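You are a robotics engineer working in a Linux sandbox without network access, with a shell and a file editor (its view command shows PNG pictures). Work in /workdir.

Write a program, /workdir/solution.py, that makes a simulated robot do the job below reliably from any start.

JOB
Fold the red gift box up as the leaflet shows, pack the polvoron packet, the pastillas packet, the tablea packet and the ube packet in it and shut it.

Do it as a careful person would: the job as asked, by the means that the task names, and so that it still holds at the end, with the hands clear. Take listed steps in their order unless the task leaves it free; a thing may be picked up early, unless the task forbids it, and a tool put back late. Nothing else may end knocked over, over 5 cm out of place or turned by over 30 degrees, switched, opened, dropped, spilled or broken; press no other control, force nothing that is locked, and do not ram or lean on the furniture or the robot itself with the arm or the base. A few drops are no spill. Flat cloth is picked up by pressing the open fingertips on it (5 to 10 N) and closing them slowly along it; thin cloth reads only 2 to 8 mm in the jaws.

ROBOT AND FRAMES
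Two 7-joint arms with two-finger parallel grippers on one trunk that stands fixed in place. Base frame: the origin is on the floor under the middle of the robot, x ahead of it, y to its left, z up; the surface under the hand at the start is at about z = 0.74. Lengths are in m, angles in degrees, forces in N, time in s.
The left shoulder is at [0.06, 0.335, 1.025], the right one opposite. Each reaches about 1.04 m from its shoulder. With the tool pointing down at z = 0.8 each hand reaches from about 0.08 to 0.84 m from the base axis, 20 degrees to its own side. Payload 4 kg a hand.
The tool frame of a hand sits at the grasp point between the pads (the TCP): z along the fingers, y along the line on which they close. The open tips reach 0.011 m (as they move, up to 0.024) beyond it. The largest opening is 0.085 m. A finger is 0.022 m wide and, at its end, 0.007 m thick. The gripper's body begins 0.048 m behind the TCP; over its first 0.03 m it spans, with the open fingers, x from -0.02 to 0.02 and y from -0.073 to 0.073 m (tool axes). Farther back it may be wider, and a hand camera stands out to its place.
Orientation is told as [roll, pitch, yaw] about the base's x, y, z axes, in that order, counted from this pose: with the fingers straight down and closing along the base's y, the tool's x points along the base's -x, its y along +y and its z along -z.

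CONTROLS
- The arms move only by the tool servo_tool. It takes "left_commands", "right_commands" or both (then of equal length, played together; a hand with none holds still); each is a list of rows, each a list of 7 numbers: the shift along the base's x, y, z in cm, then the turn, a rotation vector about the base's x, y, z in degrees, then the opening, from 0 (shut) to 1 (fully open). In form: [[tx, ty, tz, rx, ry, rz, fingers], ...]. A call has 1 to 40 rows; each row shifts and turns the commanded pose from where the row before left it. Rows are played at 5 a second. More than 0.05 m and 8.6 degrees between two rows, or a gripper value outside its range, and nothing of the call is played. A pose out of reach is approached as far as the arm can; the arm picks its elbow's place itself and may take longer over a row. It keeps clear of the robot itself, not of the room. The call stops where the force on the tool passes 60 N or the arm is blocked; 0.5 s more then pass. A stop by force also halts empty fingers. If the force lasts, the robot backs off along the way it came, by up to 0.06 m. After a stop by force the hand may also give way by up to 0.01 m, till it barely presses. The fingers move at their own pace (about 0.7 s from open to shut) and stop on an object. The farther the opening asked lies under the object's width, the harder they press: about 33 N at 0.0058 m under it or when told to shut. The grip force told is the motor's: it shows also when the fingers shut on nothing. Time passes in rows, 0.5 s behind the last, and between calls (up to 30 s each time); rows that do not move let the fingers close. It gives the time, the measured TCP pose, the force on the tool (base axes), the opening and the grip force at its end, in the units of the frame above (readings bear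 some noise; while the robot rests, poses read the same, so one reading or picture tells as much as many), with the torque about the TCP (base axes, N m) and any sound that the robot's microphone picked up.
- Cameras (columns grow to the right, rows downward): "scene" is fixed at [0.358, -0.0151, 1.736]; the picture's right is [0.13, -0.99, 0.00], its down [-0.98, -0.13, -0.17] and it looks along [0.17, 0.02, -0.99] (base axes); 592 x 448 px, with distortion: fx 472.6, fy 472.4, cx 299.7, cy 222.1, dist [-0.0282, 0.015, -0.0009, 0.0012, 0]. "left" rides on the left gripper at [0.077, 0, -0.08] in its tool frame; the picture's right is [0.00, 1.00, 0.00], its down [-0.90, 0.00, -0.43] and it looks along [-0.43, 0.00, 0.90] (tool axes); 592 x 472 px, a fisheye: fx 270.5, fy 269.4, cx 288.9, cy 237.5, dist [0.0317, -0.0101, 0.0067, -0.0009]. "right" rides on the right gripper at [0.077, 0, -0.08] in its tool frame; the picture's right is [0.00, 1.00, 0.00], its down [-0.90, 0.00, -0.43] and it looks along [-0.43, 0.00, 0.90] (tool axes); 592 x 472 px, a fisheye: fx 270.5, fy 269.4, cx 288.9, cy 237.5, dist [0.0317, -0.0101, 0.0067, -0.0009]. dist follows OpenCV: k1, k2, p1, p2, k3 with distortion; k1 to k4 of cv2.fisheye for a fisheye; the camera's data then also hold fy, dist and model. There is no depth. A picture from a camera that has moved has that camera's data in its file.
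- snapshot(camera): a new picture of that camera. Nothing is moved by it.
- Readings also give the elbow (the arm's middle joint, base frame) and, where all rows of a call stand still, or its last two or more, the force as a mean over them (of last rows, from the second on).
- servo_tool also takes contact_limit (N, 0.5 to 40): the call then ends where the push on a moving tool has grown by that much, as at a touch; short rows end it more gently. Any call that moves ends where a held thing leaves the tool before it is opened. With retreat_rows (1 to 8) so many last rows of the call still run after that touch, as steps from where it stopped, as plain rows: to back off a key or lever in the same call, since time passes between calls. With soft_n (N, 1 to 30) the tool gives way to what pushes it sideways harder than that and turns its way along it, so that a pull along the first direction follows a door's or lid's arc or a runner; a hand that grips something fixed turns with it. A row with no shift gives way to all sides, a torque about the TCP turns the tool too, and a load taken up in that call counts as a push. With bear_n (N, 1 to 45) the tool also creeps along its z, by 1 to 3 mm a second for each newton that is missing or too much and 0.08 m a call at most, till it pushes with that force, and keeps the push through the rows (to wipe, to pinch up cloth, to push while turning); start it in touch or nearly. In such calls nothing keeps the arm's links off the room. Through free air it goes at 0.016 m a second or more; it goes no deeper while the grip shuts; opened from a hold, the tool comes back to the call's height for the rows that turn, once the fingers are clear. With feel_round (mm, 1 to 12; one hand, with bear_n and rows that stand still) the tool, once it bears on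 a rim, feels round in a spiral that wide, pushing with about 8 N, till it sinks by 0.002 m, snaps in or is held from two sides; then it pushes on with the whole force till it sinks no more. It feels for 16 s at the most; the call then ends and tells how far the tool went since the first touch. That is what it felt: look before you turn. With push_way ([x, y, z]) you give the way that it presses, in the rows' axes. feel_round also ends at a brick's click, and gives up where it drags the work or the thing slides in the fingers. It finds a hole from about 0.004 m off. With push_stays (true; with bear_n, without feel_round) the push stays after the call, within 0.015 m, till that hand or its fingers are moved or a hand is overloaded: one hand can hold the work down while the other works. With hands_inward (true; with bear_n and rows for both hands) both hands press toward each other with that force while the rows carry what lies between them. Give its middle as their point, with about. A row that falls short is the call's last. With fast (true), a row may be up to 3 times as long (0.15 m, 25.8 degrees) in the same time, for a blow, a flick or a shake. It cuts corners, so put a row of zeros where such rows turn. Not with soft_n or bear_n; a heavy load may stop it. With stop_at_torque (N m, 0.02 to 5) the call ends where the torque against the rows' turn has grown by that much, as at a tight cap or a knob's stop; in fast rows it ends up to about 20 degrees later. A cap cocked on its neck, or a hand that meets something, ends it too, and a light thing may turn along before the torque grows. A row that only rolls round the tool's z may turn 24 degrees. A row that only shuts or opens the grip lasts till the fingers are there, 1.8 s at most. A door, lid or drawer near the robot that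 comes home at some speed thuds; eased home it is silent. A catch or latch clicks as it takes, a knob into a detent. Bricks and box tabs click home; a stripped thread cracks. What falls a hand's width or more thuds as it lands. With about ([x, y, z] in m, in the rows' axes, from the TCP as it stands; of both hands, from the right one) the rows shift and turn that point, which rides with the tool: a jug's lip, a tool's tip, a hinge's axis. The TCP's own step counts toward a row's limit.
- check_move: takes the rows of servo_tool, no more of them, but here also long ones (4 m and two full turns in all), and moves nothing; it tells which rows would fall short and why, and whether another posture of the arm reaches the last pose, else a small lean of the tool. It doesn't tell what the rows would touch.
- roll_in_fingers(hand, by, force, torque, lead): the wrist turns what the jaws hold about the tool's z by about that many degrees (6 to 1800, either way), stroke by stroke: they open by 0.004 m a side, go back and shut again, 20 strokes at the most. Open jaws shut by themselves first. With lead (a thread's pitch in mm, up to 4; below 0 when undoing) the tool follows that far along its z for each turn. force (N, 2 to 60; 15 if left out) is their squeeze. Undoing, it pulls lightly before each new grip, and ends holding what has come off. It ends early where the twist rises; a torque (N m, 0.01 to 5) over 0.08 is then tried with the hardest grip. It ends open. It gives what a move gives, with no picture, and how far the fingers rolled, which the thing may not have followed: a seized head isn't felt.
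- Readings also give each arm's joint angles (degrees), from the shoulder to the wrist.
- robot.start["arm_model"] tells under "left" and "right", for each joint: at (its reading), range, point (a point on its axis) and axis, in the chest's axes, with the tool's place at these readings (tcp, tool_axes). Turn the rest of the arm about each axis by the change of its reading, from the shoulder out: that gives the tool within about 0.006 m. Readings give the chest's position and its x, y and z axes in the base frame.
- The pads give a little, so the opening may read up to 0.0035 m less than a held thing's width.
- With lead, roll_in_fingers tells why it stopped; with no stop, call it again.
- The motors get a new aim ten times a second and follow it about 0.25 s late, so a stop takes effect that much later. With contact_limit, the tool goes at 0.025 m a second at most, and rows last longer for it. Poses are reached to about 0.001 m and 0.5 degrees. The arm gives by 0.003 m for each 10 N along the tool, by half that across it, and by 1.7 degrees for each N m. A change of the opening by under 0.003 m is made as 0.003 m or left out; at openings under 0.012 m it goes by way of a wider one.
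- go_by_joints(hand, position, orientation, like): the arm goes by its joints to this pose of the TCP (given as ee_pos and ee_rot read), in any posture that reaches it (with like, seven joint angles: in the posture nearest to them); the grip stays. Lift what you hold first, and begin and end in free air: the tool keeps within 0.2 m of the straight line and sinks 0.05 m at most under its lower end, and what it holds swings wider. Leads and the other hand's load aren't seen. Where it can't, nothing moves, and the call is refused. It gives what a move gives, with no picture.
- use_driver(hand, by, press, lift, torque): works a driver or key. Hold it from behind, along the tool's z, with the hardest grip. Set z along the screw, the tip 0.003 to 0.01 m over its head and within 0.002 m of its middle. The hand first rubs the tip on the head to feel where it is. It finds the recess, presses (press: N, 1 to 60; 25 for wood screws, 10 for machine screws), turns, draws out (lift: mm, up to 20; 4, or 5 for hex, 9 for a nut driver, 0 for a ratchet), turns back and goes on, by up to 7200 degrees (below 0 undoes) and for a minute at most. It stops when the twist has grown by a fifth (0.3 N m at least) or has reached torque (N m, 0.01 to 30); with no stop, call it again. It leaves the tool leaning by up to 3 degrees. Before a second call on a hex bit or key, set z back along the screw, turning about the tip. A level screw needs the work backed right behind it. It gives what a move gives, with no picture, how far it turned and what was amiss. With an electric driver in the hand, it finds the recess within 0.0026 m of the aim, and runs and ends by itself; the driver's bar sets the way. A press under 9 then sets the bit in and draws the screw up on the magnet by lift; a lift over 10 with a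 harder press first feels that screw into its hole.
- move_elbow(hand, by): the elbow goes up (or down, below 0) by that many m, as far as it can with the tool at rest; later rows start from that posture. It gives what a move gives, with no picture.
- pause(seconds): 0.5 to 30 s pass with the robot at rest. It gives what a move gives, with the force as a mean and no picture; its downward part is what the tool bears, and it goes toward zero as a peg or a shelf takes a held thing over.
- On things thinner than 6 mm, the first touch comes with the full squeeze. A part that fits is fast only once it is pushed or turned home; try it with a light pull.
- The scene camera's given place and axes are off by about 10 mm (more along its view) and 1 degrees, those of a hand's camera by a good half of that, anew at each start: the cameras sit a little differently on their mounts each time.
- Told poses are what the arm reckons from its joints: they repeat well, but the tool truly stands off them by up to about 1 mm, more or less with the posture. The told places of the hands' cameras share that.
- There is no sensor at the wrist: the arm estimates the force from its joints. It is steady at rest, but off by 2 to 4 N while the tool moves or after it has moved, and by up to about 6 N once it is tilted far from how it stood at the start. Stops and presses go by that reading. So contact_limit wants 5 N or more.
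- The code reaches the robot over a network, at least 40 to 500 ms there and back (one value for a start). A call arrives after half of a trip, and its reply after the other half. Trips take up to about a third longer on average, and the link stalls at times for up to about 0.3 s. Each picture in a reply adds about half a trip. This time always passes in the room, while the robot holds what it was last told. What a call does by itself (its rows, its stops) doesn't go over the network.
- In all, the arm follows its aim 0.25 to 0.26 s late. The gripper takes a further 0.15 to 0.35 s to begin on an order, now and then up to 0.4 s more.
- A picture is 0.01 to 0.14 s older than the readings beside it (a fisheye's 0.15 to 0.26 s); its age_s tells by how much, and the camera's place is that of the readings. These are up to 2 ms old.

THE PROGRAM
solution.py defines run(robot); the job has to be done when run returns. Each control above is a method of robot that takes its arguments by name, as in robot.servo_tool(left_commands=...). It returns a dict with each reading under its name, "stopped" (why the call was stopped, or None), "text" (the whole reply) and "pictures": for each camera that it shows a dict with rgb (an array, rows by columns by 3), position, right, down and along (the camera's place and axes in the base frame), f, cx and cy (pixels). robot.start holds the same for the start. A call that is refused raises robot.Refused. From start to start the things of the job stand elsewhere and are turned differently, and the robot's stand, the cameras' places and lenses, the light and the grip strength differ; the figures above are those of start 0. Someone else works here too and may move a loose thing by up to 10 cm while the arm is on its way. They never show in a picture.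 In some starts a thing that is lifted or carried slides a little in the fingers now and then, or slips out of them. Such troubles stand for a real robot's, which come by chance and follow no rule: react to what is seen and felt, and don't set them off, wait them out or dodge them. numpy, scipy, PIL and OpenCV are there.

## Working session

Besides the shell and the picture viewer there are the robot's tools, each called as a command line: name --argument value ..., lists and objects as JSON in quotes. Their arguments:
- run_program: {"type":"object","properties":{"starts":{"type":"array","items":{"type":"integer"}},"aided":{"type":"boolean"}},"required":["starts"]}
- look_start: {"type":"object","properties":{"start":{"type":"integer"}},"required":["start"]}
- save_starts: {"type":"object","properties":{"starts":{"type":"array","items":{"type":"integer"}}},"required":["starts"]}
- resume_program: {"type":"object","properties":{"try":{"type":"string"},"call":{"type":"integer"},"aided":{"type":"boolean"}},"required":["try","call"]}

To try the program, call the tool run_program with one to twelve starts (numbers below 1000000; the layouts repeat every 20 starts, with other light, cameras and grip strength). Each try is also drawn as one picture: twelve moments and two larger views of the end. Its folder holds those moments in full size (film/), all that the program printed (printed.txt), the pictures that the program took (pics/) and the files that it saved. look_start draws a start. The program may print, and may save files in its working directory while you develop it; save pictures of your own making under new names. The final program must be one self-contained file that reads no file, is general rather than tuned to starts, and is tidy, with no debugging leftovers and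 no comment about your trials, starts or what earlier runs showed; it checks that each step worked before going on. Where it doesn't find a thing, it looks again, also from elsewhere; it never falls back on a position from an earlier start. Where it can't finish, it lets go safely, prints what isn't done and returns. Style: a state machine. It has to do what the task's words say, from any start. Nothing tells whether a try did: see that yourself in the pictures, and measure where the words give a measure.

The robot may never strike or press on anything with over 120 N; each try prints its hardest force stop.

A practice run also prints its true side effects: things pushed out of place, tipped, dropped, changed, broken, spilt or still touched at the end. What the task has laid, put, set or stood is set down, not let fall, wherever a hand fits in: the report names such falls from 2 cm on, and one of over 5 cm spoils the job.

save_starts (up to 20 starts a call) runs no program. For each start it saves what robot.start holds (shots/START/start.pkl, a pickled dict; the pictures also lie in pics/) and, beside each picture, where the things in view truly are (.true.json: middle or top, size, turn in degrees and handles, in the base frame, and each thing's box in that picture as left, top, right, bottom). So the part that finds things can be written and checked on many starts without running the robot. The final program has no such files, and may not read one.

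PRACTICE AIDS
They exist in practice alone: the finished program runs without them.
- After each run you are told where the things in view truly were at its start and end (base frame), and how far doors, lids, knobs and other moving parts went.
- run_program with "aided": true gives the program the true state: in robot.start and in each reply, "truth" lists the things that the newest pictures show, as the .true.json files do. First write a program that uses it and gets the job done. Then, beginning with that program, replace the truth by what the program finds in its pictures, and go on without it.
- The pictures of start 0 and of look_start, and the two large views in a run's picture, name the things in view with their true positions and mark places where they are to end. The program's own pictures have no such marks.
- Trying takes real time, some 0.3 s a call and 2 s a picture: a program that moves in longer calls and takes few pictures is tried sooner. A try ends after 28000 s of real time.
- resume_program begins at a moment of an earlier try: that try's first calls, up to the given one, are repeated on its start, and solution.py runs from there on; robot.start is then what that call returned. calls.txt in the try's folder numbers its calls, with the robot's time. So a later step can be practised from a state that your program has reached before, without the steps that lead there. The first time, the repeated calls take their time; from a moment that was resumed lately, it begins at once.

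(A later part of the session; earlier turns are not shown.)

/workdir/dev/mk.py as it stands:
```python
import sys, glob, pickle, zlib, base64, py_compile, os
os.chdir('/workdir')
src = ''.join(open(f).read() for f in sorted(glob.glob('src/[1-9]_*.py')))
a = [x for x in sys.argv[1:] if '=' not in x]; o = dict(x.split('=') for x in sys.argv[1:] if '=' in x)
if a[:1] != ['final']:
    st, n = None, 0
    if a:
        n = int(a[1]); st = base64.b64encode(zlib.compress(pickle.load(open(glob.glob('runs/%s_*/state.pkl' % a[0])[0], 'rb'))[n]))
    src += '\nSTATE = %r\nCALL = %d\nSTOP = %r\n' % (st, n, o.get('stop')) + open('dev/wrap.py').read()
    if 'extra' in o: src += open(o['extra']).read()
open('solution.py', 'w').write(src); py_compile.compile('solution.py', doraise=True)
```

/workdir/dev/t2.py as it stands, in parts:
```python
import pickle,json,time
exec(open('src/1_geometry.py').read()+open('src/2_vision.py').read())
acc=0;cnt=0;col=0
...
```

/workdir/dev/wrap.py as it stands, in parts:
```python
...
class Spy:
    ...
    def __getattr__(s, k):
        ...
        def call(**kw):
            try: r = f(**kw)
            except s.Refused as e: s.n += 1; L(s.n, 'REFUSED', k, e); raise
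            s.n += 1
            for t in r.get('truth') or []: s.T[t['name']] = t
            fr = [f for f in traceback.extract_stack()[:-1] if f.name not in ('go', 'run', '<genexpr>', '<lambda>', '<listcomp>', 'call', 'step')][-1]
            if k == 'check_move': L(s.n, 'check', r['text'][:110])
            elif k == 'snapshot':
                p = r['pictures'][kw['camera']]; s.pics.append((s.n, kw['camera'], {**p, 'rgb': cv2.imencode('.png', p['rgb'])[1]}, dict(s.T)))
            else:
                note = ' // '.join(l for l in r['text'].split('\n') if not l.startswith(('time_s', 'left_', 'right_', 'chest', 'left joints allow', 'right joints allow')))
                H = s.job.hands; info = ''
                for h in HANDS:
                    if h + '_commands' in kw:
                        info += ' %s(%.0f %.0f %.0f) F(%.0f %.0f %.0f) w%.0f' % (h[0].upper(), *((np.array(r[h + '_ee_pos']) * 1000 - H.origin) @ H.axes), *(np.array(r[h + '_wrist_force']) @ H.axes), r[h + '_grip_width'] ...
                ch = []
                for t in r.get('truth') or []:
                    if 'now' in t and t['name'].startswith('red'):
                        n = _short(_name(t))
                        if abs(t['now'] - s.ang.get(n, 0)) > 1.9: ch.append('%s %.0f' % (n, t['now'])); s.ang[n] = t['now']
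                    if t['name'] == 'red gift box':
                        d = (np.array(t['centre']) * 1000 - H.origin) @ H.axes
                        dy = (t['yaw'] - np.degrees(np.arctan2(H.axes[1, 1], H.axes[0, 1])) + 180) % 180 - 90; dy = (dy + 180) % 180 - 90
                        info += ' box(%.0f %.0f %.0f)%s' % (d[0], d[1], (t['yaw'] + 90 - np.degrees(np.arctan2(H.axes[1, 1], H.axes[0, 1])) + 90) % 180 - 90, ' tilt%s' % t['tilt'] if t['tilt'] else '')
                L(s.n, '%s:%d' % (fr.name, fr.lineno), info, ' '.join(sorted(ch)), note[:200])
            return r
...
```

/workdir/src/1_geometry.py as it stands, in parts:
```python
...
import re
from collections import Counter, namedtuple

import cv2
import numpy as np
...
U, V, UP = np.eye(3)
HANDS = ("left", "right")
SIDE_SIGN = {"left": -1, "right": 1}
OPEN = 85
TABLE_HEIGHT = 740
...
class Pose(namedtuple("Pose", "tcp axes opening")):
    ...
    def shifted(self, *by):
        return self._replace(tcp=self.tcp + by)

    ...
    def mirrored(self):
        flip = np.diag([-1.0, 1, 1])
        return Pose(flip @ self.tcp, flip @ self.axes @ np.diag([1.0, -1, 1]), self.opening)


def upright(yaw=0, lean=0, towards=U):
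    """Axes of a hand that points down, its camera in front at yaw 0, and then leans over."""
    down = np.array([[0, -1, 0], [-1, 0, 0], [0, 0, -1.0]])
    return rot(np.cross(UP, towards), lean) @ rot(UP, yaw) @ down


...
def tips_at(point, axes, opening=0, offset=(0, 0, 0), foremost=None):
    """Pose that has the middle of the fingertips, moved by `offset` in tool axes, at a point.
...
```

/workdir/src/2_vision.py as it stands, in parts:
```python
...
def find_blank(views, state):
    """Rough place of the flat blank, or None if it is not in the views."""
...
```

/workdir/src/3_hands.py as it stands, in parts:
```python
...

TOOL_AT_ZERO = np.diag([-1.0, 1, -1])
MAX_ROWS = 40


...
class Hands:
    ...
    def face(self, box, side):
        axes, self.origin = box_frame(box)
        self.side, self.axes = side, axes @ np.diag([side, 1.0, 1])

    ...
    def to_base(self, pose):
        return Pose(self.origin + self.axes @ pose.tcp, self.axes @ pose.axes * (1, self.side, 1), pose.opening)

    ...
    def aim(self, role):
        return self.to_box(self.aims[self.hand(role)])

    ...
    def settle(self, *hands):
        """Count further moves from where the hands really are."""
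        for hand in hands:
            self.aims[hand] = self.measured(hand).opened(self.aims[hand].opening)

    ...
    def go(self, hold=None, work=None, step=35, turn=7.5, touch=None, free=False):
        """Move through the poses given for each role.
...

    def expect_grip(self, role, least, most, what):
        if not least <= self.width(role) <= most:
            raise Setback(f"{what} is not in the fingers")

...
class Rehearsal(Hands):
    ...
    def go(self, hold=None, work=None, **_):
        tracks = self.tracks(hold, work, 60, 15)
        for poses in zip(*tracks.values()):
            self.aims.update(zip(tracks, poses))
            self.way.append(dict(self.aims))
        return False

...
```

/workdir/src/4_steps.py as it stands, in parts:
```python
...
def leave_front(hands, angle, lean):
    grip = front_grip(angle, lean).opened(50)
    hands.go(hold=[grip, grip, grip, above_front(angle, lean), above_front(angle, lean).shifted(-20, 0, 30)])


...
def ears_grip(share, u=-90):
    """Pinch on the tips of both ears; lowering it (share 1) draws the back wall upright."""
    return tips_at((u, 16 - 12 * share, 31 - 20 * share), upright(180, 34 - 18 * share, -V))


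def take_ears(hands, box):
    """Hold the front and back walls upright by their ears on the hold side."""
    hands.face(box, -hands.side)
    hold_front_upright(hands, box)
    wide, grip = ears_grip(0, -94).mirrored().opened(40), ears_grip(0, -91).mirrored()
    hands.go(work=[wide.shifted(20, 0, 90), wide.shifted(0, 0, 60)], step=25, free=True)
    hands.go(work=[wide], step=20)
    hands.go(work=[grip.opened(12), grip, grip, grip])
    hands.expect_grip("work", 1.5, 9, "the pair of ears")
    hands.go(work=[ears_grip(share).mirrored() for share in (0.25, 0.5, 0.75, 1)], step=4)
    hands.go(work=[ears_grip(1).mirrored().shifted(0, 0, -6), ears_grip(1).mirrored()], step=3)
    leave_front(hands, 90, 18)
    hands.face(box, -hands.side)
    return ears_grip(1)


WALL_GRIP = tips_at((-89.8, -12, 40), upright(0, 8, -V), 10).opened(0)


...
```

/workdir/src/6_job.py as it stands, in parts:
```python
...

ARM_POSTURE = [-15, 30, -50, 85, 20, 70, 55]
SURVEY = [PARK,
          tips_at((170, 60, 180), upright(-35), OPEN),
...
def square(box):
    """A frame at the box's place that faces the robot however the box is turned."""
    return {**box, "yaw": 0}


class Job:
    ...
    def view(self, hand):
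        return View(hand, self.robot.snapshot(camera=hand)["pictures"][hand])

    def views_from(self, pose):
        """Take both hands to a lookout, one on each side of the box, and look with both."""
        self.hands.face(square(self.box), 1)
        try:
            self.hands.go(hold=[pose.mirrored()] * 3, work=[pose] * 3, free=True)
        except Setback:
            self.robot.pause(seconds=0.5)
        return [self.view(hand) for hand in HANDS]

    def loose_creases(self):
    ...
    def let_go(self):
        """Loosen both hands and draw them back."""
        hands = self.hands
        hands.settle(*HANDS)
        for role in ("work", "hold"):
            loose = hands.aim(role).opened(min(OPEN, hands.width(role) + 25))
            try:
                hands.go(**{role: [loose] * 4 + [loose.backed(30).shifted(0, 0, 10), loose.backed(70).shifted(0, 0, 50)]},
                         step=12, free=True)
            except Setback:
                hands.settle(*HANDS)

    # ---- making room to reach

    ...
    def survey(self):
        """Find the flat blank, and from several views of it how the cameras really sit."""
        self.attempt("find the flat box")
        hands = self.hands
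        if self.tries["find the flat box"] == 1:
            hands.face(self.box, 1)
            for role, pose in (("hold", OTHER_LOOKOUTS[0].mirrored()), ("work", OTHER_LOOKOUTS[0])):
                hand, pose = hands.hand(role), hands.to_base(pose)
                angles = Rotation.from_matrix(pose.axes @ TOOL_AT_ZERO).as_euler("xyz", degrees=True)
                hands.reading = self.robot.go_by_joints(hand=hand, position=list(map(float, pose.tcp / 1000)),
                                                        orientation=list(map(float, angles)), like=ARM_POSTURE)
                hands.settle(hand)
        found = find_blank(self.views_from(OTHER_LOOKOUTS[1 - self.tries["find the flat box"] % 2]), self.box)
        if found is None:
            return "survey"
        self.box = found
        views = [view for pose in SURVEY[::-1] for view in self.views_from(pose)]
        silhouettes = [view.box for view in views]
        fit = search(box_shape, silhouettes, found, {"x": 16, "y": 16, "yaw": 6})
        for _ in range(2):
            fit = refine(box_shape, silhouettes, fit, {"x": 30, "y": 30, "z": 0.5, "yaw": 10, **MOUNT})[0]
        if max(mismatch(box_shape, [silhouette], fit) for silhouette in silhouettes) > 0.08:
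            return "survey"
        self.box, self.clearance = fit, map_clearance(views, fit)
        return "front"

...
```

```bash
cd /workdir && python3 - <<'E'
s=open('dev/wrap.py').read()
s=s.replace("r[h + '_grip_width'] * 1000)\n","r[h + '_grip_width'] * 1000) + ' j%s' % ','.join('%.0f' % a for a in r[h + '_joint angles'])\n",1)
open('dev/wrap.py','w').write(s)
E
grep -n "joint angles" dev/wrap.py | head -3; python3 dev/mk.py 039 119 stop=pack
```

```text
29:                        info += ' %s(%.0f %.0f %.0f) F(%.0f %.0f %.0f) w%.0f' % (h[0].upper(), *((np.array(r[h + '_ee_pos']) * 1000 - H.origin) @ H.axes), *(np.array(r[h + '_wrist_force']) @ H.axes), r[h + '_grip_width'] * 1000) + ' j%s' % ','.join('%.0f' % a for a in r[h + '_joint angles'])
```

resume_program --try "039_start1" --call 119 --aided true

```text
start 1: the program ran to its end; ended at 437 s after 137 calls; force stops 0; side effects: none; picture: runs/040_start1/film.png
truly, at the start (base frame, m): red gift box middle [0.476, 0.006, 0.741], turned -93.0 degrees; polvoron packet middle [0.434, 0.3, 0.751], turned -98.0 degrees; red gift box inside top [0.48, 0.006, 0.743], turned -93.0 degrees; pastillas packet middle [0.599, 0.321, 0.75], turned -95.0 degrees; tablea packet middle [0.449, -0.297, 0.752], turned -86.0 degrees; ube packet middle [0.56, -0.273, 0.749], turned -115.0 degrees; red gift box left inner wall middle [0.486, 0.2, 0.741], turned to 0.0 degrees (shut 90.0, open 0.0); red gift box left wall top middle [0.484, 0.166, 0.741], turned to 0.0 degrees (shut 90.0, open 0.0); red gift box left outer wall middle [0.482, 0.131, 0.741], turned to -0.0 degrees (shut 90.0, open 0.0); red gift box left back ear middle [0.571, 0.118, 0.741], turned to 0.0 degrees (shut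 90.0, open 0.0); red gift box left front ear middle [0.393, 0.127, 0.741], turned to -0.0 degrees (shut 90.0, open 0.0); red gift box right inner wall middle [0.467, -0.188, 0.741], turned to 0.0 degrees (shut 90.0, open 0.0); red gift box right wall top middle [0.468, -0.153, 0.741], turned to 0.0 degrees (shut 90.0, open 0.0); red gift box right outer wall middle [0.47, -0.119, 0.741], turned to -0.0 degrees (shut 90.0, open 0.0); red gift box right back ear middle [0.559, -0.114, 0.741], turned to 0.0 degrees (shut 90.0, open 0.0); red gift box left lid wing middle [0.661, 0.102, 0.741], turned to 0.0 degrees (shut 90.0, open 0.0)
truly, at the end (base frame, m): red gift box middle [0.494, 0.009, 0.742], turned -90.0 degrees; polvoron packet middle [0.434, 0.3, 0.751], turned -98.0 degrees; red gift box inside top [0.498, 0.009, 0.743], turned -90.0 degrees; pastillas packet middle [0.599, 0.321, 0.75], turned -95.0 degrees; tablea packet middle [0.449, -0.297, 0.752], turned -86.0 degrees; ube packet middle [0.56, -0.273, 0.749], turned -115.0 degrees; red gift box right lid wing middle [0.573, -0.096, 0.86], turned to -0.9 degrees (shut 90.0, open 0.0); red gift box tuck flap middle [0.596, 0.009, 0.941], turned to 0.0 degrees (shut 90.0, open 0.0); red gift box left lid wing middle [0.572, 0.115, 0.86], turned to -1.3 degrees (shut 90.0, open 0.0); red gift box right front ear middle [0.462, -0.084, 0.772], turned to 84.0 degrees (shut 90.0, open 0.0); red gift box lid middle [0.572, 0.009, 0.86], turned to -14.7 degrees (shut 90.0, open 0.0); red gift box left wall top middle [0.494, 0.099, 0.805], turned to 80.9 degrees (shut 90.0, open 0.0); red gift box right back ear middle [0.529, -0.085, 0.773], turned to 80.7 degrees (shut 90.0, open 0.0); red gift box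 right outer wall middle [0.495, -0.116, 0.742], turned to -0.1 degrees (shut 90.0, open 0.0); red gift box right wall top middle [0.495, -0.151, 0.742], turned to 0.3 degrees (shut 90.0, open 0.0); red gift box front wall middle [0.435, 0.008, 0.773], turned to 89.9 degrees (shut 90.0, open 0.0)
truly, parts that move: red gift box left inner wall turns from 90 (shut) to 0 (open) degrees: 0 at the start, 0 to 109.2 on the way, 98.3 at the end; red gift box left wall top turns from 90 (shut) to 0 (open) degrees: 0 at the start, -0.1 to 90.4 on the way, 80.9 at the end; red gift box left outer wall turns from 90 (shut) to 0 (open) degrees: -0 at the start, -0 to 90.4 on the way, 89.6 at the end; red gift box left back ear turns from 90 (shut) to 0 (open) degrees: 0 at the start, -30.4 to 157.3 on the way, 89.5 at the end; red gift box left front ear turns from 90 (shut) to 0 (open) degrees: -0 at the start, -0 to 164.1 on the way, 89.5 at the end; red gift box right inner wall turns from 90 (shut) to 0 (open) degrees: 0 at the start, 0 to 1.2 on the way, 0.9 at the end; red gift box right wall top turns from 90 (shut) to 0 (open) degrees: 0 at the start, -0.1 to 6.8 on the way, 0.3 at the end; red gift box right outer wall turns from 90 (shut) to 0 (open) degrees: -0 at the start, -0.1 to 9.9 on the way, -0.1 at the end
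sides: a pose was out of reach
sides: a pose was out of reach
sides: a pose was out of reach
sides: a pose was out of reach
Not finished: could not lock the right side; stopped at the step 'sides'.
```

```bash
cd /workdir && sed -n 1,36p runs/040_start1/log.txt | cut -c1-200
```

```text
== 119 sides (491 4 -0.3)  F 61 B 66 Lid -17 LFE 86 LBE 82 RFE 92 RBE 81
120 check every row is in reach
121 check every row is in reach
122 take_front:592  L(-39 -98 100) F(-0 2 -0) w50 j43,27,-2,139,-21,-20,72 box(-1 -1 0) F 60 LBE 80 LFE 84 RBE 81 RFE 84 
123 take_front:593  L(-40 -83 45) F(-1 2 -2) w50 j38,39,-6,138,-15,-32,68 box(-1 -1 0) B 64 
124 take_front:594  L(-40 -83 45) F(-1 2 -1) w3 j39,39,-5,139,-16,-32,69 box(-1 -1 0)  
125 hold_front_upright:677  L(-41 -59 51) F(-0 1 0) w3 j14,40,-18,111,-10,22,72 box(-1 0 0) F 90 
126 take_ears:698  R(93 2 111) F(-0 -0 3) w40 j32,32,-14,123,-89,-30,53 box(0 0 0)  
127 take_ears:699  R(94 3 51) F(1 -0 3) w40 j33,41,-14,124,-71,-33,34 box(0 0 0)  
128 take_ears:700  R(91 3 51) F(1 -1 3) w3 j33,41,-14,124,-72,-32,34 box(-1 0 0) RBE 89 RFE 89 
129 take_ears:702  R(89 1 42) F(1 0 14) w3 j18,42,-25,110,-118,-30,89 box(-1 -1 0) B 79 RBE 91 RFE 91 
130 take_ears:703  R(89 -0 38) F(1 0 9) w3 j18,43,-25,110,-118,-30,89 box(-1 -1 0) B 84 
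131 leave_front:600  L(-60 -59 136) F(-1 1 -1) w50 j10,29,-20,109,-11,36,71 box(-1 -1 0)  
132 fold_side:741  R(-97 -2 39) F(-1 -1 4) w3 j12,41,-23,117,-111,-13,85 box(-2 -4 0) tilt10 RW 10 
133 fold_side:742  L(265 0 125) F(-0 1 -1) w0 j-58,66,-72,102,24,50,167 box(-1 -4 0) tilt10  
134 fold_side:743  L(221 -1 44) F(1 1 -2) w0 j-52,78,-71,106,42,41,155 box(-2 -4 0) tilt10  
135 fold_side:744  R(-90 -2 38) F(-3 -0 8) w3 j18,43,-25,111,-118,-29,90 box(-0 -3 0) tilt1 LI 7 LR 8 LW 15 RW 1 
136 fold_side:746  L(135 0 103) F(2 -0 -1) w74 j-28,54,-65,104,41,44,130 box(-0 -3 0) LBE 89 LFE 90 LI 5 LR 6 LW 89 
137 fold_side:746  L(82 1 75) F(1 -1 2) w55 j-7,52,-54,98,45,50,117 box(-0 -3 0) LI 13 LR 89 
138 fold_side:746  L(80 0 32) F(-0 0 3) w31 j2,56,-47,94,49,53,112 box(-0 -3 0) LI 69 
139 fold_side:748  L(82 1 31) F(3 -1 2) w26 j2,55,-47,95,49,52,112 box(-0 -2 0) LI 78 
140 fold_side:748  L(84 1 32) F(3 -1 0) w20 j2,55,-47,95,49,52,112 box(-1 -3 0) LI 92 LR 77 
141 fold_side:748  L(85 1 33) F(1 -1 -1) w17 j2,55,-47,95,49,52,112 box(-1 -3 0) LI 98 LR 74 
142 fold_side:748  L(88 1 34) F(1 -0 -1) w11 j2,55,-47,95,49,53,112 box(-1 -3 0) LI 109 LR 69 stopped in row 3 (left hand): the held thing left the tool; the commanded pose is now the measured one
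143 fold_side:748  L(89 0 34) F(-0 -0 -1) w11 j2,55,-47,95,49,52,112 box(-0 -3 0)  
144 fold_side:748  L(91 0 34) F(-2 -0 -1) w9 j2,55,-47,96,49,52,112 box(1 -3 0)  
145 fold_side:750  L(90 0 34) F(-0 -1 -1) w9 j2,55,-47,96,49,52,112 box(1 -3 0)  
146 fold_side:752  L(89 -0 114) F(1 1 -0) w0 j-1,48,-52,92,42,61,117 box(-0 -2 0) LI 107 LR 72 
147 fold_side:754  L(90 0 96) F(1 0 0) w0 j-1,50,-51,92,43,60,116 box(-0 -2 0)  
148 fold_side:755  L(88 0 91) F(3 -2 19) w0 j-0,50,-51,93,44,59,116 box(-0 -2 0) LI 95 LR 85 heard: click, click
149 fold_side:756  L(99 -10 150) F(0 -0 0) w0 j-4,44,-55,92,39,65,119 box(-0 -2 0)  
150 let_go:723  R(-111 -17 127) F(0 -0 1) w40 j8,32,-37,111,-131,-39,103 box(-0 -2 0) RBE 81 RFE 84 
151 views_from:893  L(-191 -1 174) F(1 2 -1) w72 j-39,46,-57,99,2,51,96 R(191 -2 172) F(0 -1 3) w78 j-22,111,-152,113,-89,-117,176 box(0 -2 0)  right hand out of reach, approached as far as the arm ca
152 views_from:895  box(0 -2 0)  
fit wrong 0.036
== 154 sides (489 3 -0.7) err(0.2 -1.2 -0.7) Lid -12 RFE 92/84 RBE 82/81
```

```bash
cd /workdir && python3 - <<'E'
s=open('src/3_hands.py').read()
s=s.replace('''TOOL_AT_ZERO = np.diag([-1.0, 1, -1])
''','''TOOL_AT_ZERO = np.diag([-1.0, 1, -1])
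ARM_POSTURE = [-30, 35, -55, 85, 10, 70, 90]
''')
s=s.replace('''    def expect_grip(self, role, least, most, what):
        if not least''','''    def wrist_flipped(self, role):
        return self.reading[f"{self.hand(role)}_joint angles"][5] < 0

    def unwind(self, role, pose):
        """Rise to the height of a pose and go there by the joints, into the arm's usual posture."""
        rise = max(0, pose.tcp[2] - self.aim(role).tcp[2])
        with suppress(Setback):
            self.go(**{role: [self.aim(role).shifted(0, 0, rise)]})
        hand, pose = self.hand(role), self.to_base(pose)
        angles = Rotation.from_matrix(pose.axes @ TOOL_AT_ZERO).as_euler("xyz", degrees=True)
        self.reading = self.robot.go_by_joints(hand=hand, position=(pose.tcp / 1000).tolist(),
                                               orientation=angles.tolist(), like=ARM_POSTURE)
        self.settle(hand)

    def expect_grip(self, role, least, most, what):
        if not least''',1)
open('src/3_hands.py','w').write(s)
s=open('src/1_geometry.py').read()
s=s.replace("from collections import Counter, namedtuple\n","from collections import Counter, namedtuple\nfrom contextlib import suppress\n")
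open('src/1_geometry.py','w').write(s)
s=open('src/6_job.py').read()
s=s.replace("ARM_POSTURE = [-15, 30, -50, 85, 20, 70, 55]\n","HIGH = tips_at((220, -20, 300), upright(-90, 30), OPEN)\n")
s=s.replace('''        self.hands.face(square(self.box), 1)
        try:
            self.hands.go(hold=[pose.mirrored()] * 3, work=[pose] * 3, free=True)
        except Setback:
            self.robot.pause(seconds=0.5)
        return [self.view(hand) for hand in HANDS]
''','''        hands = self.hands
        hands.face(square(self.box), 1)
        self.unwind([role for role in ROLES if hands.wrist_flipped(role)])
        with suppress(Setback):
            hands.go(hold=[pose.mirrored()] * 3, work=[pose] * 3, free=True)
        return [self.view(hand) for hand in HANDS]

    def unwind(self, roles):
        for role in roles:
            self.hands.unwind(role, HIGH if role == "work" else HIGH.mirrored())
''')
a=s.index('        hands = self.hands\n        if self.tries["find the flat box"] == 1:')
b=s.index('        found = find_blank(')
s=s[:a]+'''        self.hands.face(square(self.box), 1)
        self.unwind(ROLES)
'''+s[b:]
s=s.replace('for role in ("work", "hold"):','for role in ROLES:')
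open('src/6_job.py','w').write(s)
s=open('src/1_geometry.py').read()
s=s.replace('HANDS = ("left", "right")\n','HANDS = ("left", "right")\nROLES = ("work", "hold")\n')
open('src/1_geometry.py','w').write(s)
s=open('dev/wrap.py').read()
s=s.replace("if h + '_commands' in kw:","if h + '_commands' in kw or kw.get('hand') == h:")
open('dev/wrap.py','w').write(s)
E
python3 dev/mk.py 039 119
```

```text
(no output)
```

resume_program --try "039_start1" --call 119 --aided true

```text
start 1: the program ran to its end; ended at 620 s after 180 calls; force stops 0; side effects: none; picture: runs/041_start1/film.png
truly, at the start (base frame, m): red gift box middle [0.476, 0.006, 0.741], turned -93.0 degrees; polvoron packet middle [0.434, 0.3, 0.751], turned -98.0 degrees; red gift box inside top [0.48, 0.006, 0.743], turned -93.0 degrees; pastillas packet middle [0.599, 0.321, 0.75], turned -95.0 degrees; tablea packet middle [0.449, -0.297, 0.752], turned -86.0 degrees; ube packet middle [0.56, -0.273, 0.749], turned -115.0 degrees; red gift box left inner wall middle [0.486, 0.2, 0.741], turned to 0.0 degrees (shut 90.0, open 0.0); red gift box left wall top middle [0.484, 0.166, 0.741], turned to 0.0 degrees (shut 90.0, open 0.0); red gift box left outer wall middle [0.482, 0.131, 0.741], turned to -0.0 degrees (shut 90.0, open 0.0); red gift box left back ear middle [0.571, 0.118, 0.741], turned to 0.0 degrees (shut 90.0, open 0.0); red gift box left front ear middle [0.393, 0.127, 0.741], turned to -0.0 degrees (shut 90.0, open 0.0); red gift box right inner wall middle [0.467, -0.188, 0.741], turned to 0.0 degrees (shut 90.0, open 0.0); red gift box right wall top middle [0.468, -0.153, 0.741], turned to 0.0 degrees (shut 90.0, open 0.0); red gift box right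 outer wall middle [0.47, -0.119, 0.741], turned to -0.0 degrees (shut 90.0, open 0.0); red gift box right back ear middle [0.559, -0.114, 0.741], turned to 0.0 degrees (shut 90.0, open 0.0); red gift box left lid wing middle [0.661, 0.102, 0.741], turned to 0.0 degrees (shut 90.0, open 0.0)
truly, at the end (base frame, m): red gift box middle [0.481, -0.016, 0.741], turned -90.0 degrees; polvoron packet middle [0.434, 0.3, 0.751], turned -98.0 degrees; red gift box inside top [0.485, -0.016, 0.743], turned -90.0 degrees; pastillas packet middle [0.599, 0.321, 0.75], turned -95.0 degrees; tablea packet middle [0.449, -0.297, 0.752], turned -86.0 degrees; ube packet middle [0.56, -0.273, 0.749], turned -115.0 degrees; red gift box left lid wing middle [0.557, 0.09, 0.86], turned to -1.1 degrees (shut 90.0, open 0.0); red gift box right lid wing middle [0.559, -0.121, 0.86], turned to -0.8 degrees (shut 90.0, open 0.0); red gift box left inner wall middle [0.479, 0.138, 0.79], turned to 12.6 degrees (shut 90.0, open 0.0); red gift box right wall top middle [0.482, -0.106, 0.805], turned to 85.9 degrees (shut 90.0, open 0.0); red gift box tuck flap middle [0.581, -0.015, 0.942], turned to -0.0 degrees (shut 90.0, open 0.0); red gift box left wall top middle [0.479, 0.14, 0.756], turned to 70.8 degrees (shut 90.0, open 0.0); red gift box right outer wall middle [0.482, -0.11, 0.773], turned to 89.6 degrees (shut 90.0, open 0.0); red gift box left back ear middle [0.514, 0.079, 0.773], turned to 80.1 degrees (shut 90.0, open 0.0); red gift box left front ear middle [0.447, 0.076, 0.771], turned to 83.7 degrees (shut 90.0, open 0.0); red gift box right inner wall middle [0.482, -0.102, 0.774], turned to 93.5 degrees (shut 90.0, open 0.0)
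truly, parts that move: red gift box left inner wall turns from 90 (shut) to 0 (open) degrees: 0 at the start, -7.3 to 116 on the way, 12.6 at the end; red gift box left wall top turns from 90 (shut) to 0 (open) degrees: 0 at the start, -0.1 to 160.7 on the way, 70.8 at the end; red gift box left outer wall turns from 90 (shut) to 0 (open) degrees: -0 at the start, -2.1 to 90.2 on the way, 10.3 at the end; red gift box left back ear turns from 90 (shut) to 0 (open) degrees: 0 at the start, 0 to 102.7 on the way, 80.1 at the end; red gift box left front ear turns from 90 (shut) to 0 (open) degrees: -0 at the start, -0 to 103 on the way, 83.7 at the end; red gift box right inner wall turns from 90 (shut) to 0 (open) degrees: 0 at the start, 0 to 109.9 on the way, 93.5 at the end; red gift box right wall top turns from 90 (shut) to 0 (open) degrees: 0 at the start, 0 to 97.7 on the way, 85.9 at the end; red gift box right outer wall turns from 90 (shut) to 0 (open) degrees: -0 at the start, -0 to 90.4 on the way, 89.6 at the end
sides: a pose was out of reach
Not finished: could not lock the left side; stopped at the step 'sides'.
```

```bash
cd /workdir && cat runs/041_start1/log.txt | cut -c1-190 | head -120
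```

```text
== 119 sides (491 4 -0.3)  F 61 B 66 Lid -17 LFE 86 LBE 82 RFE 92 RBE 81
120 check every row is in reach
121 check every row is in reach
122 take_front:609  L(-40 -98 99) F(-1 3 0) w50 j43,27,-3,139,-21,-20,73 box(-1 -1 0) F 60 LBE 80 LFE 84 RBE 81 RFE 84 
123 take_front:610  L(-39 -83 46) F(-1 1 -2) w50 j38,38,-6,138,-16,-31,69 box(-1 -1 0) B 64 
124 take_front:611  L(-40 -83 45) F(-1 1 -2) w3 j38,39,-6,138,-15,-32,69 box(-1 0 0)  
125 hold_front_upright:694  L(-39 -59 52) F(-0 0 0) w3 j14,40,-19,112,-10,22,71 box(-1 -1 0) F 90 
126 take_ears:715  R(93 2 111) F(-0 -0 3) w40 j33,32,-14,122,-90,-30,54 box(-1 0 0)  
127 take_ears:716  R(95 3 51) F(1 0 3) w40 j32,41,-14,124,-69,-33,33 box(-1 0 0)  
128 take_ears:717  R(91 3 51) F(1 -1 3) w3 j33,41,-14,124,-70,-33,33 box(-1 0 0) RBE 88 RFE 88 
129 take_ears:719  R(89 0 42) F(0 -0 15) w3 j19,42,-24,111,-118,-29,88 box(-1 -1 0) B 78 RBE 90 RFE 90 
130 take_ears:720  R(89 -0 40) F(-0 -1 10) w3 j19,42,-24,111,-118,-29,88 box(-1 -1 0) B 81 
131 leave_front:617  L(-59 -59 137) F(-0 1 -1) w50 j9,29,-21,109,-10,36,71 box(-1 -1 0)  
132 fold_side:758  R(-98 -2 39) F(-1 -0 6) w3 j12,40,-21,118,-110,-12,84 box(-2 -3 0) tilt11 RW 11 
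133 fold_side:759  L(265 -0 126) F(-0 1 -1) w0 j-57,66,-72,102,23,50,168 box(-1 -3 0) tilt11  
134 fold_side:760  L(221 0 43) F(1 2 -1) w0 j-52,77,-70,106,41,41,156 box(-1 -3 0) tilt11  
135 fold_side:761  R(-90 -2 39) F(-3 -1 13) w3 j18,42,-25,111,-118,-29,90 box(-0 -3 0) tilt1 F 92 LI 8 LR 9 LW 13 RW 2 
136 fold_side:763  L(135 0 103) F(3 -1 -1) w76 j-28,54,-64,104,40,43,131 box(-0 -3 0) LBE 90 LFE 90 LI 5 LR 5 LW 90 
137 fold_side:763  L(80 1 77) F(-2 -0 6) w58 j-6,52,-53,98,44,49,118 box(-0 -3 0) LI 30 LR 68 
138 fold_side:763  L(80 1 32) F(3 2 4) w29 j3,55,-46,95,48,52,112 box(-0 -3 0) LI 93 
139 fold_side:765  L(82 1 31) F(2 1 1) w25 j3,55,-46,95,48,52,112 box(-0 -3 0) LI 98 
140 fold_side:765  L(85 0 32) F(2 0 1) w18 j2,55,-46,95,48,52,112 box(-0 -3 0) LI 105 
141 fold_side:765  L(87 1 33) F(1 -1 0) w16 j2,55,-46,95,48,52,113 box(-0 -3 0) tilt1 LI 107 
142 fold_side:765  L(87 1 34) F(1 -1 -0) w13 j2,55,-46,95,48,52,113 box(-0 -3 0) LI 113 LR 63 stopped in row 3 (left hand): the held thing left the tool; the commanded pose is now the measur
143 fold_side:765  L(89 1 35) F(0 0 -0) w13 j2,54,-46,96,48,52,113 box(1 -3 0)  
144 fold_side:765  L(91 0 35) F(0 0 -0) w9 j2,54,-46,96,48,52,113 box(1 -3 0) LI 116 
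145 fold_side:767  L(90 0 35) F(1 -0 -0) w9 j2,54,-46,96,48,52,113 box(-0 -3 0)  
146 fold_side:769  L(89 0 115) F(-1 1 -2) w0 j-1,48,-52,92,42,61,118 box(1 -2 -1) LBE 81 LFE 88 LI 67 LR 38 LW 51 
147 fold_side:771  L(89 -0 96) F(1 1 -0) w0 j-0,49,-50,93,43,59,117 box(1 -2 -1) LI 75 LR 40 
148 fold_side:772  L(85 -0 92) F(-1 -3 21) w0 j0,50,-50,93,43,58,116 box(1 -2 -1) LBE 88 LI 79 LW 54 
149 fold_side:773  L(99 -10 150) F(2 -1 0) w0 j-3,44,-54,92,38,64,120 box(1 -2 -1) LI 67 LR 38 
150 let_go:740  R(-111 -17 128) F(-1 1 1) w40 j8,32,-37,111,-131,-39,103 box(1 -2 -1) LBE 80 LFE 84 LW 51 RBE 81 RFE 84 
151 unwind:499  R(110 -18 314) F(1 0 2) w40 j-3,19,-50,92,-152,-66,126 box(-1 -2 -1) B 73 F 64 Lid -14 
152 unwind:502  R(225 -21 309) F(1 -2 1) w40 j-46,27,-59,93,-8,68,84 box(-1 -2 -1)  
153 views_from:912  L(-208 -0 179) F(-0 1 -1) w85 j-46,46,-56,104,-5,47,93 R(207 0 179) F(-2 -2 3) w85 j-44,45,-55,104,-6,46,93 box(-1 -2 -1)  
fit wrong 0.055
== 155 sides (489 3 -1.0) err(-0.1 -1.7 0.0) F 65/64 B 71/73 Lid -14/-14 T 17/0 LFE 57/84 LBE 90/80 LW 49/51 LR 90/38 LI 120/67 LWg 5/-1 RFE 61/84 RBE 82/81
156 check every row is in reach
157 check every row is in reach
158 take_front:609  L(-38 -93 100) F(-2 1 -1) w50 j39,26,-3,135,-14,-12,68 box(-2 0 -0)  
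159 take_front:610  L(-40 -80 47) F(-1 1 -2) w50 j34,37,-8,136,-12,-23,69 box(-2 0 -0)  
160 take_front:611  L(-40 -80 47) F(-1 1 -2) w3 j34,37,-8,136,-12,-24,69 box(-2 0 -0)  
161 hold_front_upright:694  L(-40 -60 52) F(1 1 -1) w3 j14,40,-19,111,-10,22,72 box(-1 -1 -0) B 68 F 90 LFE 87 
162 take_ears:715  R(94 3 111) F(1 0 2) w40 j35,31,-11,123,-89,-28,52 box(-1 0 -0)  
163 take_ears:716  R(94 2 51) F(1 -0 2) w40 j35,40,-11,125,-70,-32,31 box(-1 0 -0)  
164 take_ears:717  R(91 2 51) F(-1 1 3) w3 j36,40,-11,124,-72,-31,33 box(-1 0 -0) RBE 88 RFE 88 
165 take_ears:719  R(89 -0 42) F(1 -0 16) w3 j21,42,-22,112,-118,-29,88 box(-1 -1 -0) B 83 
166 take_ears:720  R(89 -1 38) F(-1 1 9) w3 j20,42,-23,111,-119,-29,88 box(-1 -1 -0) B 87 LBE 84 
167 leave_front:617  L(-60 -59 137) F(-0 2 -2) w50 j9,29,-21,109,-10,36,72 box(-1 -2 -0)  
168 fold_side:758  R(-97 -3 38) F(0 -1 3) w3 j15,40,-18,118,-111,-11,83 box(-2 -4 -0) tilt10 RW 10 
169 fold_side:759  L(263 -1 126) F(1 2 -3) w0 j-57,66,-72,102,23,50,168 box(-1 -3 -0) tilt10  
170 fold_side:760  L(223 0 43) F(1 1 -2) w0 j-52,77,-70,105,41,42,157 box(-1 -3 -0) tilt10  
171 fold_side:761  R(-90 -2 38) F(-2 -1 9) w3 j20,42,-23,111,-119,-29,89 box(-0 -2 -0) RBE 90 RFE 90 RW 1 
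172 fold_side:763  L(136 1 102) F(2 -0 -2) w76 j-28,54,-65,104,40,44,132 box(1 -2 -0)  
173 fold_side:763  L(88 2 81) F(11 -0 18) w58 j-6,51,-53,97,44,52,118 box(-4 -2 -0) LBE 90 LI 41 LR 77 RBE 92 
174 fold_side:763  L(83 1 41) F(7 -4 21) w34 j3,54,-47,94,48,54,112 box(-23 -3 1) B 92 LFE 89 LI -7 LR 161 LW -0 RBE 110 RFE 108 
175 fold_side:765  L(83 1 41) F(4 -3 20) w34 j3,54,-47,94,48,54,113 box(-23 -3 1)  
176 fold_side:765  L(83 1 41) F(1 -2 18) w34 j3,54,-47,94,48,54,113 box(-22 -3 1)  
177 fold_side:765  L(84 1 42) F(-1 -2 17) w34 j2,54,-47,94,48,54,113 box(-22 -3 1) LBE 88 
178 fold_side:765  L(87 1 42) F(-1 -0 16) w33 j2,54,-47,95,48,54,113 box(-19 -3 1) RBE 107 
179 fold_side:765  L(89 1 43) F(1 -1 16) w32 j2,54,-47,95,48,54,113 box(-17 -3 1) LW -2 RBE 105 RFE 105 
180 fold_side:767  L(89 1 43) F(1 -1 16) w32 j2,54,-47,95,48,54,113 box(-17 -3 1)  
181 fold_side:769  L(89 -0 114) F(-0 0 -0) w0 j-1,48,-52,92,42,61,118 box(-3 -5 2) B 90 F 80 LBE 80 LFE 84 LI 7 RBE 93 RFE 94 
182 fold_side:771  L(89 -0 96) F(1 -0 -1) w0 j-0,49,-51,93,43,59,117 box(-3 -5 2) LR 96 LW 14 
183 fold_side:772  L(88 -0 82) F(0 -0 0) w0 j0,51,-50,94,44,58,116 box(-2 -5 2)  
184 fold_side:773  L(99 -9 151) F(-1 0 -1) w0 j-3,44,-54,92,39,65,120 box(-2 -5 2)  
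185 let_go:740  R(-110 -17 124) F(-1 -1 2) w40 j10,32,-35,112,-132,-39,102 box(-1 -4 1) RBE 81 RFE 84 
186 unwind:499  R(110 -19 309) F(-1 0 2) w40 j-1,19,-48,92,-152,-66,125 box(1 -4 0) B 73 F 64 
187 unwind:502  R(225 -20 310) F(2 -1 2) w40 j-47,27,-59,93,-8,68,84 box(1 -4 0)  
188 views_from:912  L(-207 -0 179) F(0 1 -2) w85 j-46,46,-57,104,-5,46,93 R(207 -0 178) F(-1 -2 2) w85 j-44,45,-56,104,-6,46,93 box(1 -4 0)  
fit wrong 0.065
== 190 sides (486 1 -0.1) err(0.9 -0.7 -0.1) F 63/64 B 71/73 Lid -8/-14 T -17/0 LFE 25/84 LBE 90/80 LW 14/14 LR 90/96 LI 90/7 LWg 4/-1 RFE 61/84 RBE 83/81
191 check every row is in reach
192 check every row is in reach
193 take_front:609  L(-39 -94 100) F(-2 2 -1) w50 j40,26,-5,137,-25,-16,76 box(-1 -1 0)  
194 take_front:610  L(-40 -81 45) F(-2 0 -0) w50 j35,38,-10,137,-18,-27,73 box(-1 -1 0)  
195 take_front:611  L(-40 -82 46) F(-2 1 -0) w3 j35,38,-10,137,-18,-28,72 box(0 0 0)  
196 hold_front_upright:694  L(-40 -58 52) F(-0 1 3) w3 j16,39,-17,112,-14,22,75 box(0 0 0) B 69 F 90 
197 take_ears:715  R(94 3 111) F(1 -1 4) w40 j34,31,-11,123,-89,-28,53 box(0 0 0)  
198 take_ears:716  R(94 3 51) F(2 0 4) w40 j34,40,-12,125,-68,-32,31 box(0 0 0)  
199 take_ears:717  R(91 2 51) F(2 1 3) w3 j34,40,-12,125,-69,-32,31 box(0 0 0) RBE 90 RFE 89 
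200 take_ears:719  R(90 0 41) F(1 1 13) w3 j20,41,-22,112,-118,-28,88 box(0 0 0) B 83 
201 take_ears:720  R(90 -1 38) F(1 1 9) w3 j20,42,-23,112,-118,-28,88 box(0 -1 0) B 86 
202 leave_front:617  L(-60 -59 137) F(-1 0 -1) w50 j14,28,-15,109,-15,36,75 box(0 -1 0)  
203 fold_side:758  R(-97 -2 38) F(1 1 4) w3 j15,40,-18,119,-110,-10,83 box(-2 -3 0) tilt10 RW 10 
204 fold_side:759  L(265 1 126) F(0 2 -2) w0 j-57,64,-70,103,21,48,169 box(-0 -2 -2) tilt11 LI -7 LR 56 stopped in row 13 (left hand): the held thing left the tool; the commanded pose is now
205 fold_side:759  L(264 -0 125) F(0 1 -2) w0 j-57,65,-71,104,23,49,168 box(-0 -2 -1) tilt11  
206 fold_side:760  L(221 -0 43) F(1 2 -2) w0 j-52,76,-70,107,41,40,156 box(-0 -2 -1) tilt11 LW 8 
207 fold_side:761  R(-89 -3 39) F(-2 -2 10) w3 j19,42,-24,112,-118,-29,88 box(1 -2 -1) RW 1 
208 fold_side:763  L(135 0 103) F(0 1 -1) w76 j-28,53,-64,106,40,42,131 box(1 -2 -1) LI 3 LR 72 LW 17 
209 fold_side:763  L(82 1 74) F(1 2 1) w56 j-6,51,-52,98,44,49,117 box(1 -2 -1) LBE 92 LFE 93 LI 23 LR 111 LW 20 
210 fold_side:763  L(80 0 32) F(-0 1 1) w31 j3,55,-46,95,48,51,112 box(1 -2 -1) LBE 102 LFE 102 LI 46 LR 135 LW 1 
211 fold_side:765  L(82 0 32) F(0 1 1) w24 j3,54,-46,95,48,51,112 box(1 -2 -1)  
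212 fold_side:765  L(84 1 33) F(-0 1 0) w20 j3,54,-46,96,48,51,112 box(1 -2 -1) LW 3 
213 fold_side:765  L(86 0 34) F(-1 1 -1) w16 j3,54,-46,96,48,51,112 box(2 -1 -1)  
214 fold_side:765  L(88 0 34) F(-1 2 -1) w12 j2,54,-46,96,48,51,112 box(3 -2 -1) LBE 99 LFE 99 LI 56 LR 126 LW -1 
215 fold_side:765  L(89 0 35) F(-2 1 -2) w8 j2,54,-46,96,48,51,112 box(3 -1 -1) LBE 96 LFE 96 LI 65 LR 117 
216 fold_side:767  L(89 -0 35) F(2 1 0) w4 j2,54,-46,96,48,52,112 box(4 -1 -1) LBE 94 LFE 94 LI 73 LR 109 
217 fold_side:769  L(88 -0 115) F(-1 -1 -1) w0 j-0,47,-51,93,41,60,117 box(3 -1 -1) LBE 80 LFE 85 LI 16 
218 fold_side:771  L(89 0 96) F(-0 -0 -0) w0 j0,49,-50,94,42,58,116 box(3 -1 -1) LR 76 LW 15 
219 fold_side:772  L(89 1 81) F(-0 1 0) w0 j1,50,-49,94,43,57,115 box(3 -1 -1)  
220 fold_side:773  L(99 -10 151) F(2 1 1) w0 j-3,43,-54,93,38,64,119 box(3 -1 -1)  
221 let_go:740  R(-111 -19 125) F(-0 1 2) w40 j9,32,-36,113,-130,-38,102 box(2 -1 -1) RBE 81 RFE 84 
222 unwind:499  R(111 -19 311) F(1 0 2) w40 j-2,18,-50,93,-152,-65,126 box(-2 -1 -1) B 73 F 64 
223 unwind:502  R(225 -20 310) F(-1 -1 2) w40 j-47,26,-58,94,-8,68,85 box(-2 -1 -1)  
224 views_from:912  L(-207 2 179) F(1 1 -2) w85 j-45,45,-56,104,-6,46,93 R(207 0 178) F(-1 -1 3) w85 j-45,45,-56,105,-6,45,93 box(-2 -1 -1)  
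fit wrong 0.109
== 226 sides (500 7 -5.6) err(14.6 4.1 -4.6) F 41/64 B 76/73 Lid -7/-14 T -36/-0 LFE 24/84 LBE 90/80 LW 29/15 LR 90/76 LI 90/16 LWg 24/-1 RFE 59/84 RBE 83/81 RI 7/1 RWg -6/-1
227 check left hand would fall short: row 3, 4, 5, 6, 7, 21, 22, 23, 24, 25, 26, 27, 28, 29, 30, 31, 32, 33, 34, 35, 36,
228 check left hand would fall short: row 3, 4, 5, 6, 9, 10, 11, 12, 13, 14, 15, 16, 17, 18, 19, 20, 21, 22, 23, 24, 25,
229 check left hand would fall short: row 4, 5 (row 4: joint 4 at its end (1 is at the shoulder); short by 0.038 m and 1
230 check every row is in reach
231 take_front:609  R(-33 -122 90) F(-1 -0 4) w50 j92,43,22,126,-97,-34,109 box(-5 -14 5)  
232 take_front:610  R(-32 -99 36) F(-2 -4 10) w51 j89,52,23,125,-84,-30,94 box(-5 -14 5)  
233 take_front:611  R(-31 -98 35) F(-1 0 2) w3 j89,53,23,125,-84,-30,93 box(-9 -8 2) tilt2 B 71 F 39 
234 slide_box:624  R(-32 -98 35) F(0 0 4) w3 j87,52,20,133,-63,-35,77 box(-9 -8 1) tilt2  
235 leave_front:617  R(-52 -123 121) F(-2 1 4) w50 j96,36,29,138,-79,-31,98 box(-9 -8 1) F 49 
236 unwind:499  R(52 -122 310) F(0 -0 3) w50 j93,4,20,123,-120,-54,158 box(9 -8 1)  
237 unwind:502  R(226 -20 310) F(-1 -1 3) w50 j-47,27,-59,93,-8,68,85 box(9 -8 1)  
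238 views_from:912  L(-207 -1 179) F(0 2 -2) w85 j-45,45,-56,104,-6,45,93 R(207 -1 178) F(0 -0 3) w85 j-45,45,-55,104,-6,46,94 box(9 -8 1)  
```

```bash
cd /workdir && python3 - <<'E'
s=open('src/4_steps.py').read()
old=s[s.index('    hands.go(work=[ears_grip(share).mirrored() for share in (0.25'):s.index('WALL_GRIP = ')]
new='''    hands.go(work=[ears_grip(share).mirrored() for share in (0.25, 0.5, 0.75, 1)], step=4)
    low = ears_grip(1).shifted(0, 0, -2)
    hands.go(work=[low.mirrored().shifted(0, 0, -11)] * 2 + [low.mirrored()], step=3)
    leave_front(hands, 90, 18)
    hands.face(box, -hands.side)
    return low


'''
s=s.replace(old,new)
open('src/4_steps.py','w').write(s)
s=open('dev/wrap.py').read()
s=s.replace("if abs(t['now'] - s.ang.get(n, 0)) > 1.9","if abs(t['now'] - s.ang.get(n, 0)) > 1.4")
s=s.replace("+ ' j%s' % ','.join('%.0f' % a for a in r[h + '_joint angles'])","+ ' j%s' % ','.join('%.0f' % a for a in r[h + '_joint angles'][3:])")
open('dev/wrap.py','w').write(s)
E
python3 dev/mk.py 039 119
```

```text
(no output)
```

resume_program --try "039_start1" --call 119 --aided true

```text
start 1: the program ran to its end; ended at 525 s after 148 calls; force stops 0; side effects: none; picture: runs/042_start1/film.png
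truly, at the start (base frame, m): red gift box middle [0.476, 0.006, 0.741], turned -93.0 degrees; polvoron packet middle [0.434, 0.3, 0.751], turned -98.0 degrees; red gift box inside top [0.48, 0.006, 0.743], turned -93.0 degrees; pastillas packet middle [0.599, 0.321, 0.75], turned -95.0 degrees; tablea packet middle [0.449, -0.297, 0.752], turned -86.0 degrees; ube packet middle [0.56, -0.273, 0.749], turned -115.0 degrees; red gift box left inner wall middle [0.486, 0.2, 0.741], turned to 0.0 degrees (shut 90.0, open 0.0); red gift box left wall top middle [0.484, 0.166, 0.741], turned to 0.0 degrees (shut 90.0, open 0.0); red gift box left outer wall middle [0.482, 0.131, 0.741], turned to -0.0 degrees (shut 90.0, open 0.0); red gift box left back ear middle [0.571, 0.118, 0.741], turned to 0.0 degrees (shut 90.0, open 0.0); red gift box left front ear middle [0.393, 0.127, 0.741], turned to -0.0 degrees (shut 90.0, open 0.0); red gift box right inner wall middle [0.467, -0.188, 0.741], turned to 0.0 degrees (shut 90.0, open 0.0); red gift box right wall top middle [0.468, -0.153, 0.741], turned to 0.0 degrees (shut 90.0, open 0.0); red gift box right outer wall middle [0.47, -0.119, 0.741], turned to -0.0 degrees (shut 90.0, open 0.0); red gift box right back ear middle [0.559, -0.114, 0.741], turned to 0.0 degrees (shut 90.0, open 0.0); red gift box left lid wing middle [0.661, 0.102, 0.741], turned to 0.0 degrees (shut 90.0, open 0.0)
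truly, at the end (base frame, m): polvoron packet middle [0.434, 0.3, 0.751], turned -98.0 degrees; pastillas packet middle [0.599, 0.321, 0.75], turned -95.0 degrees; tablea packet middle [0.449, -0.297, 0.752], turned -86.0 degrees; ube packet middle [0.56, -0.273, 0.749], turned -115.0 degrees; red gift box left wall top middle [0.498, 0.089, 0.805], turned to 90.3 degrees (shut 90.0, open 0.0); red gift box right wall top middle [0.491, -0.092, 0.805], turned to 85.4 degrees (shut 90.0, open 0.0); red gift box left outer wall middle [0.498, 0.092, 0.773], turned to 89.6 degrees (shut 90.0, open 0.0); red gift box right outer wall middle [0.491, -0.095, 0.773], turned to 89.6 degrees (shut 90.0, open 0.0); red gift box left lid wing middle [0.498, 0.08, 0.779], turned to 91.4 degrees (shut 90.0, open 0.0); red gift box right lid wing middle [0.492, -0.083, 0.779], turned to 90.9 degrees (shut 90.0, open 0.0); red gift box right inner wall middle [0.491, -0.088, 0.774], turned to 93.9 degrees (shut 90.0, open 0.0); red gift box left inner wall middle [0.497, 0.085, 0.773], turned to 89.0 degrees (shut 90.0, open 0.0); red gift box lid middle [0.495, -0.002, 0.802], turned to 91.4 degrees (shut 90.0, open 0.0); red gift box back wall middle [0.553, -0.004, 0.773], turned to 90.9 degrees (shut 90.0, open 0.0); red gift box front wall middle [0.435, 0.001, 0.773], turned to 89.4 degrees (shut 90.0, open 0.0); box leaflet middle [0.895, 0.035, 0.873], turned -83.0 degrees
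truly, parts that move: red gift box left inner wall turns from 90 (shut) to 0 (open) degrees: 0 at the start, 0 to 101.6 on the way, 89 at the end; red gift box left wall top turns from 90 (shut) to 0 (open) degrees: 0 at the start, -0.1 to 98.7 on the way, 90.3 at the end; red gift box left outer wall turns from 90 (shut) to 0 (open) degrees: -0 at the start, -0 to 90.4 on the way, 89.6 at the end; red gift box left back ear turns from 90 (shut) to 0 (open) degrees: 0 at the start, 0 to 90 on the way, 89.5 at the end; red gift box left front ear turns from 90 (shut) to 0 (open) degrees: -0 at the start, -0 to 90 on the way, 89.5 at the end; red gift box right inner wall turns from 90 (shut) to 0 (open) degrees: 0 at the start, 0 to 109.4 on the way, 93.9 at the end; red gift box right wall top turns from 90 (shut) to 0 (open) degrees: 0 at the start, 0 to 95.6 on the way, 85.4 at the end; red gift box right outer wall turns from 90 (shut) to 0 (open) degrees: -0 at the start, -0 to 90.4 on the way, 89.6 at the end
The box is folded, packed and shut.
```

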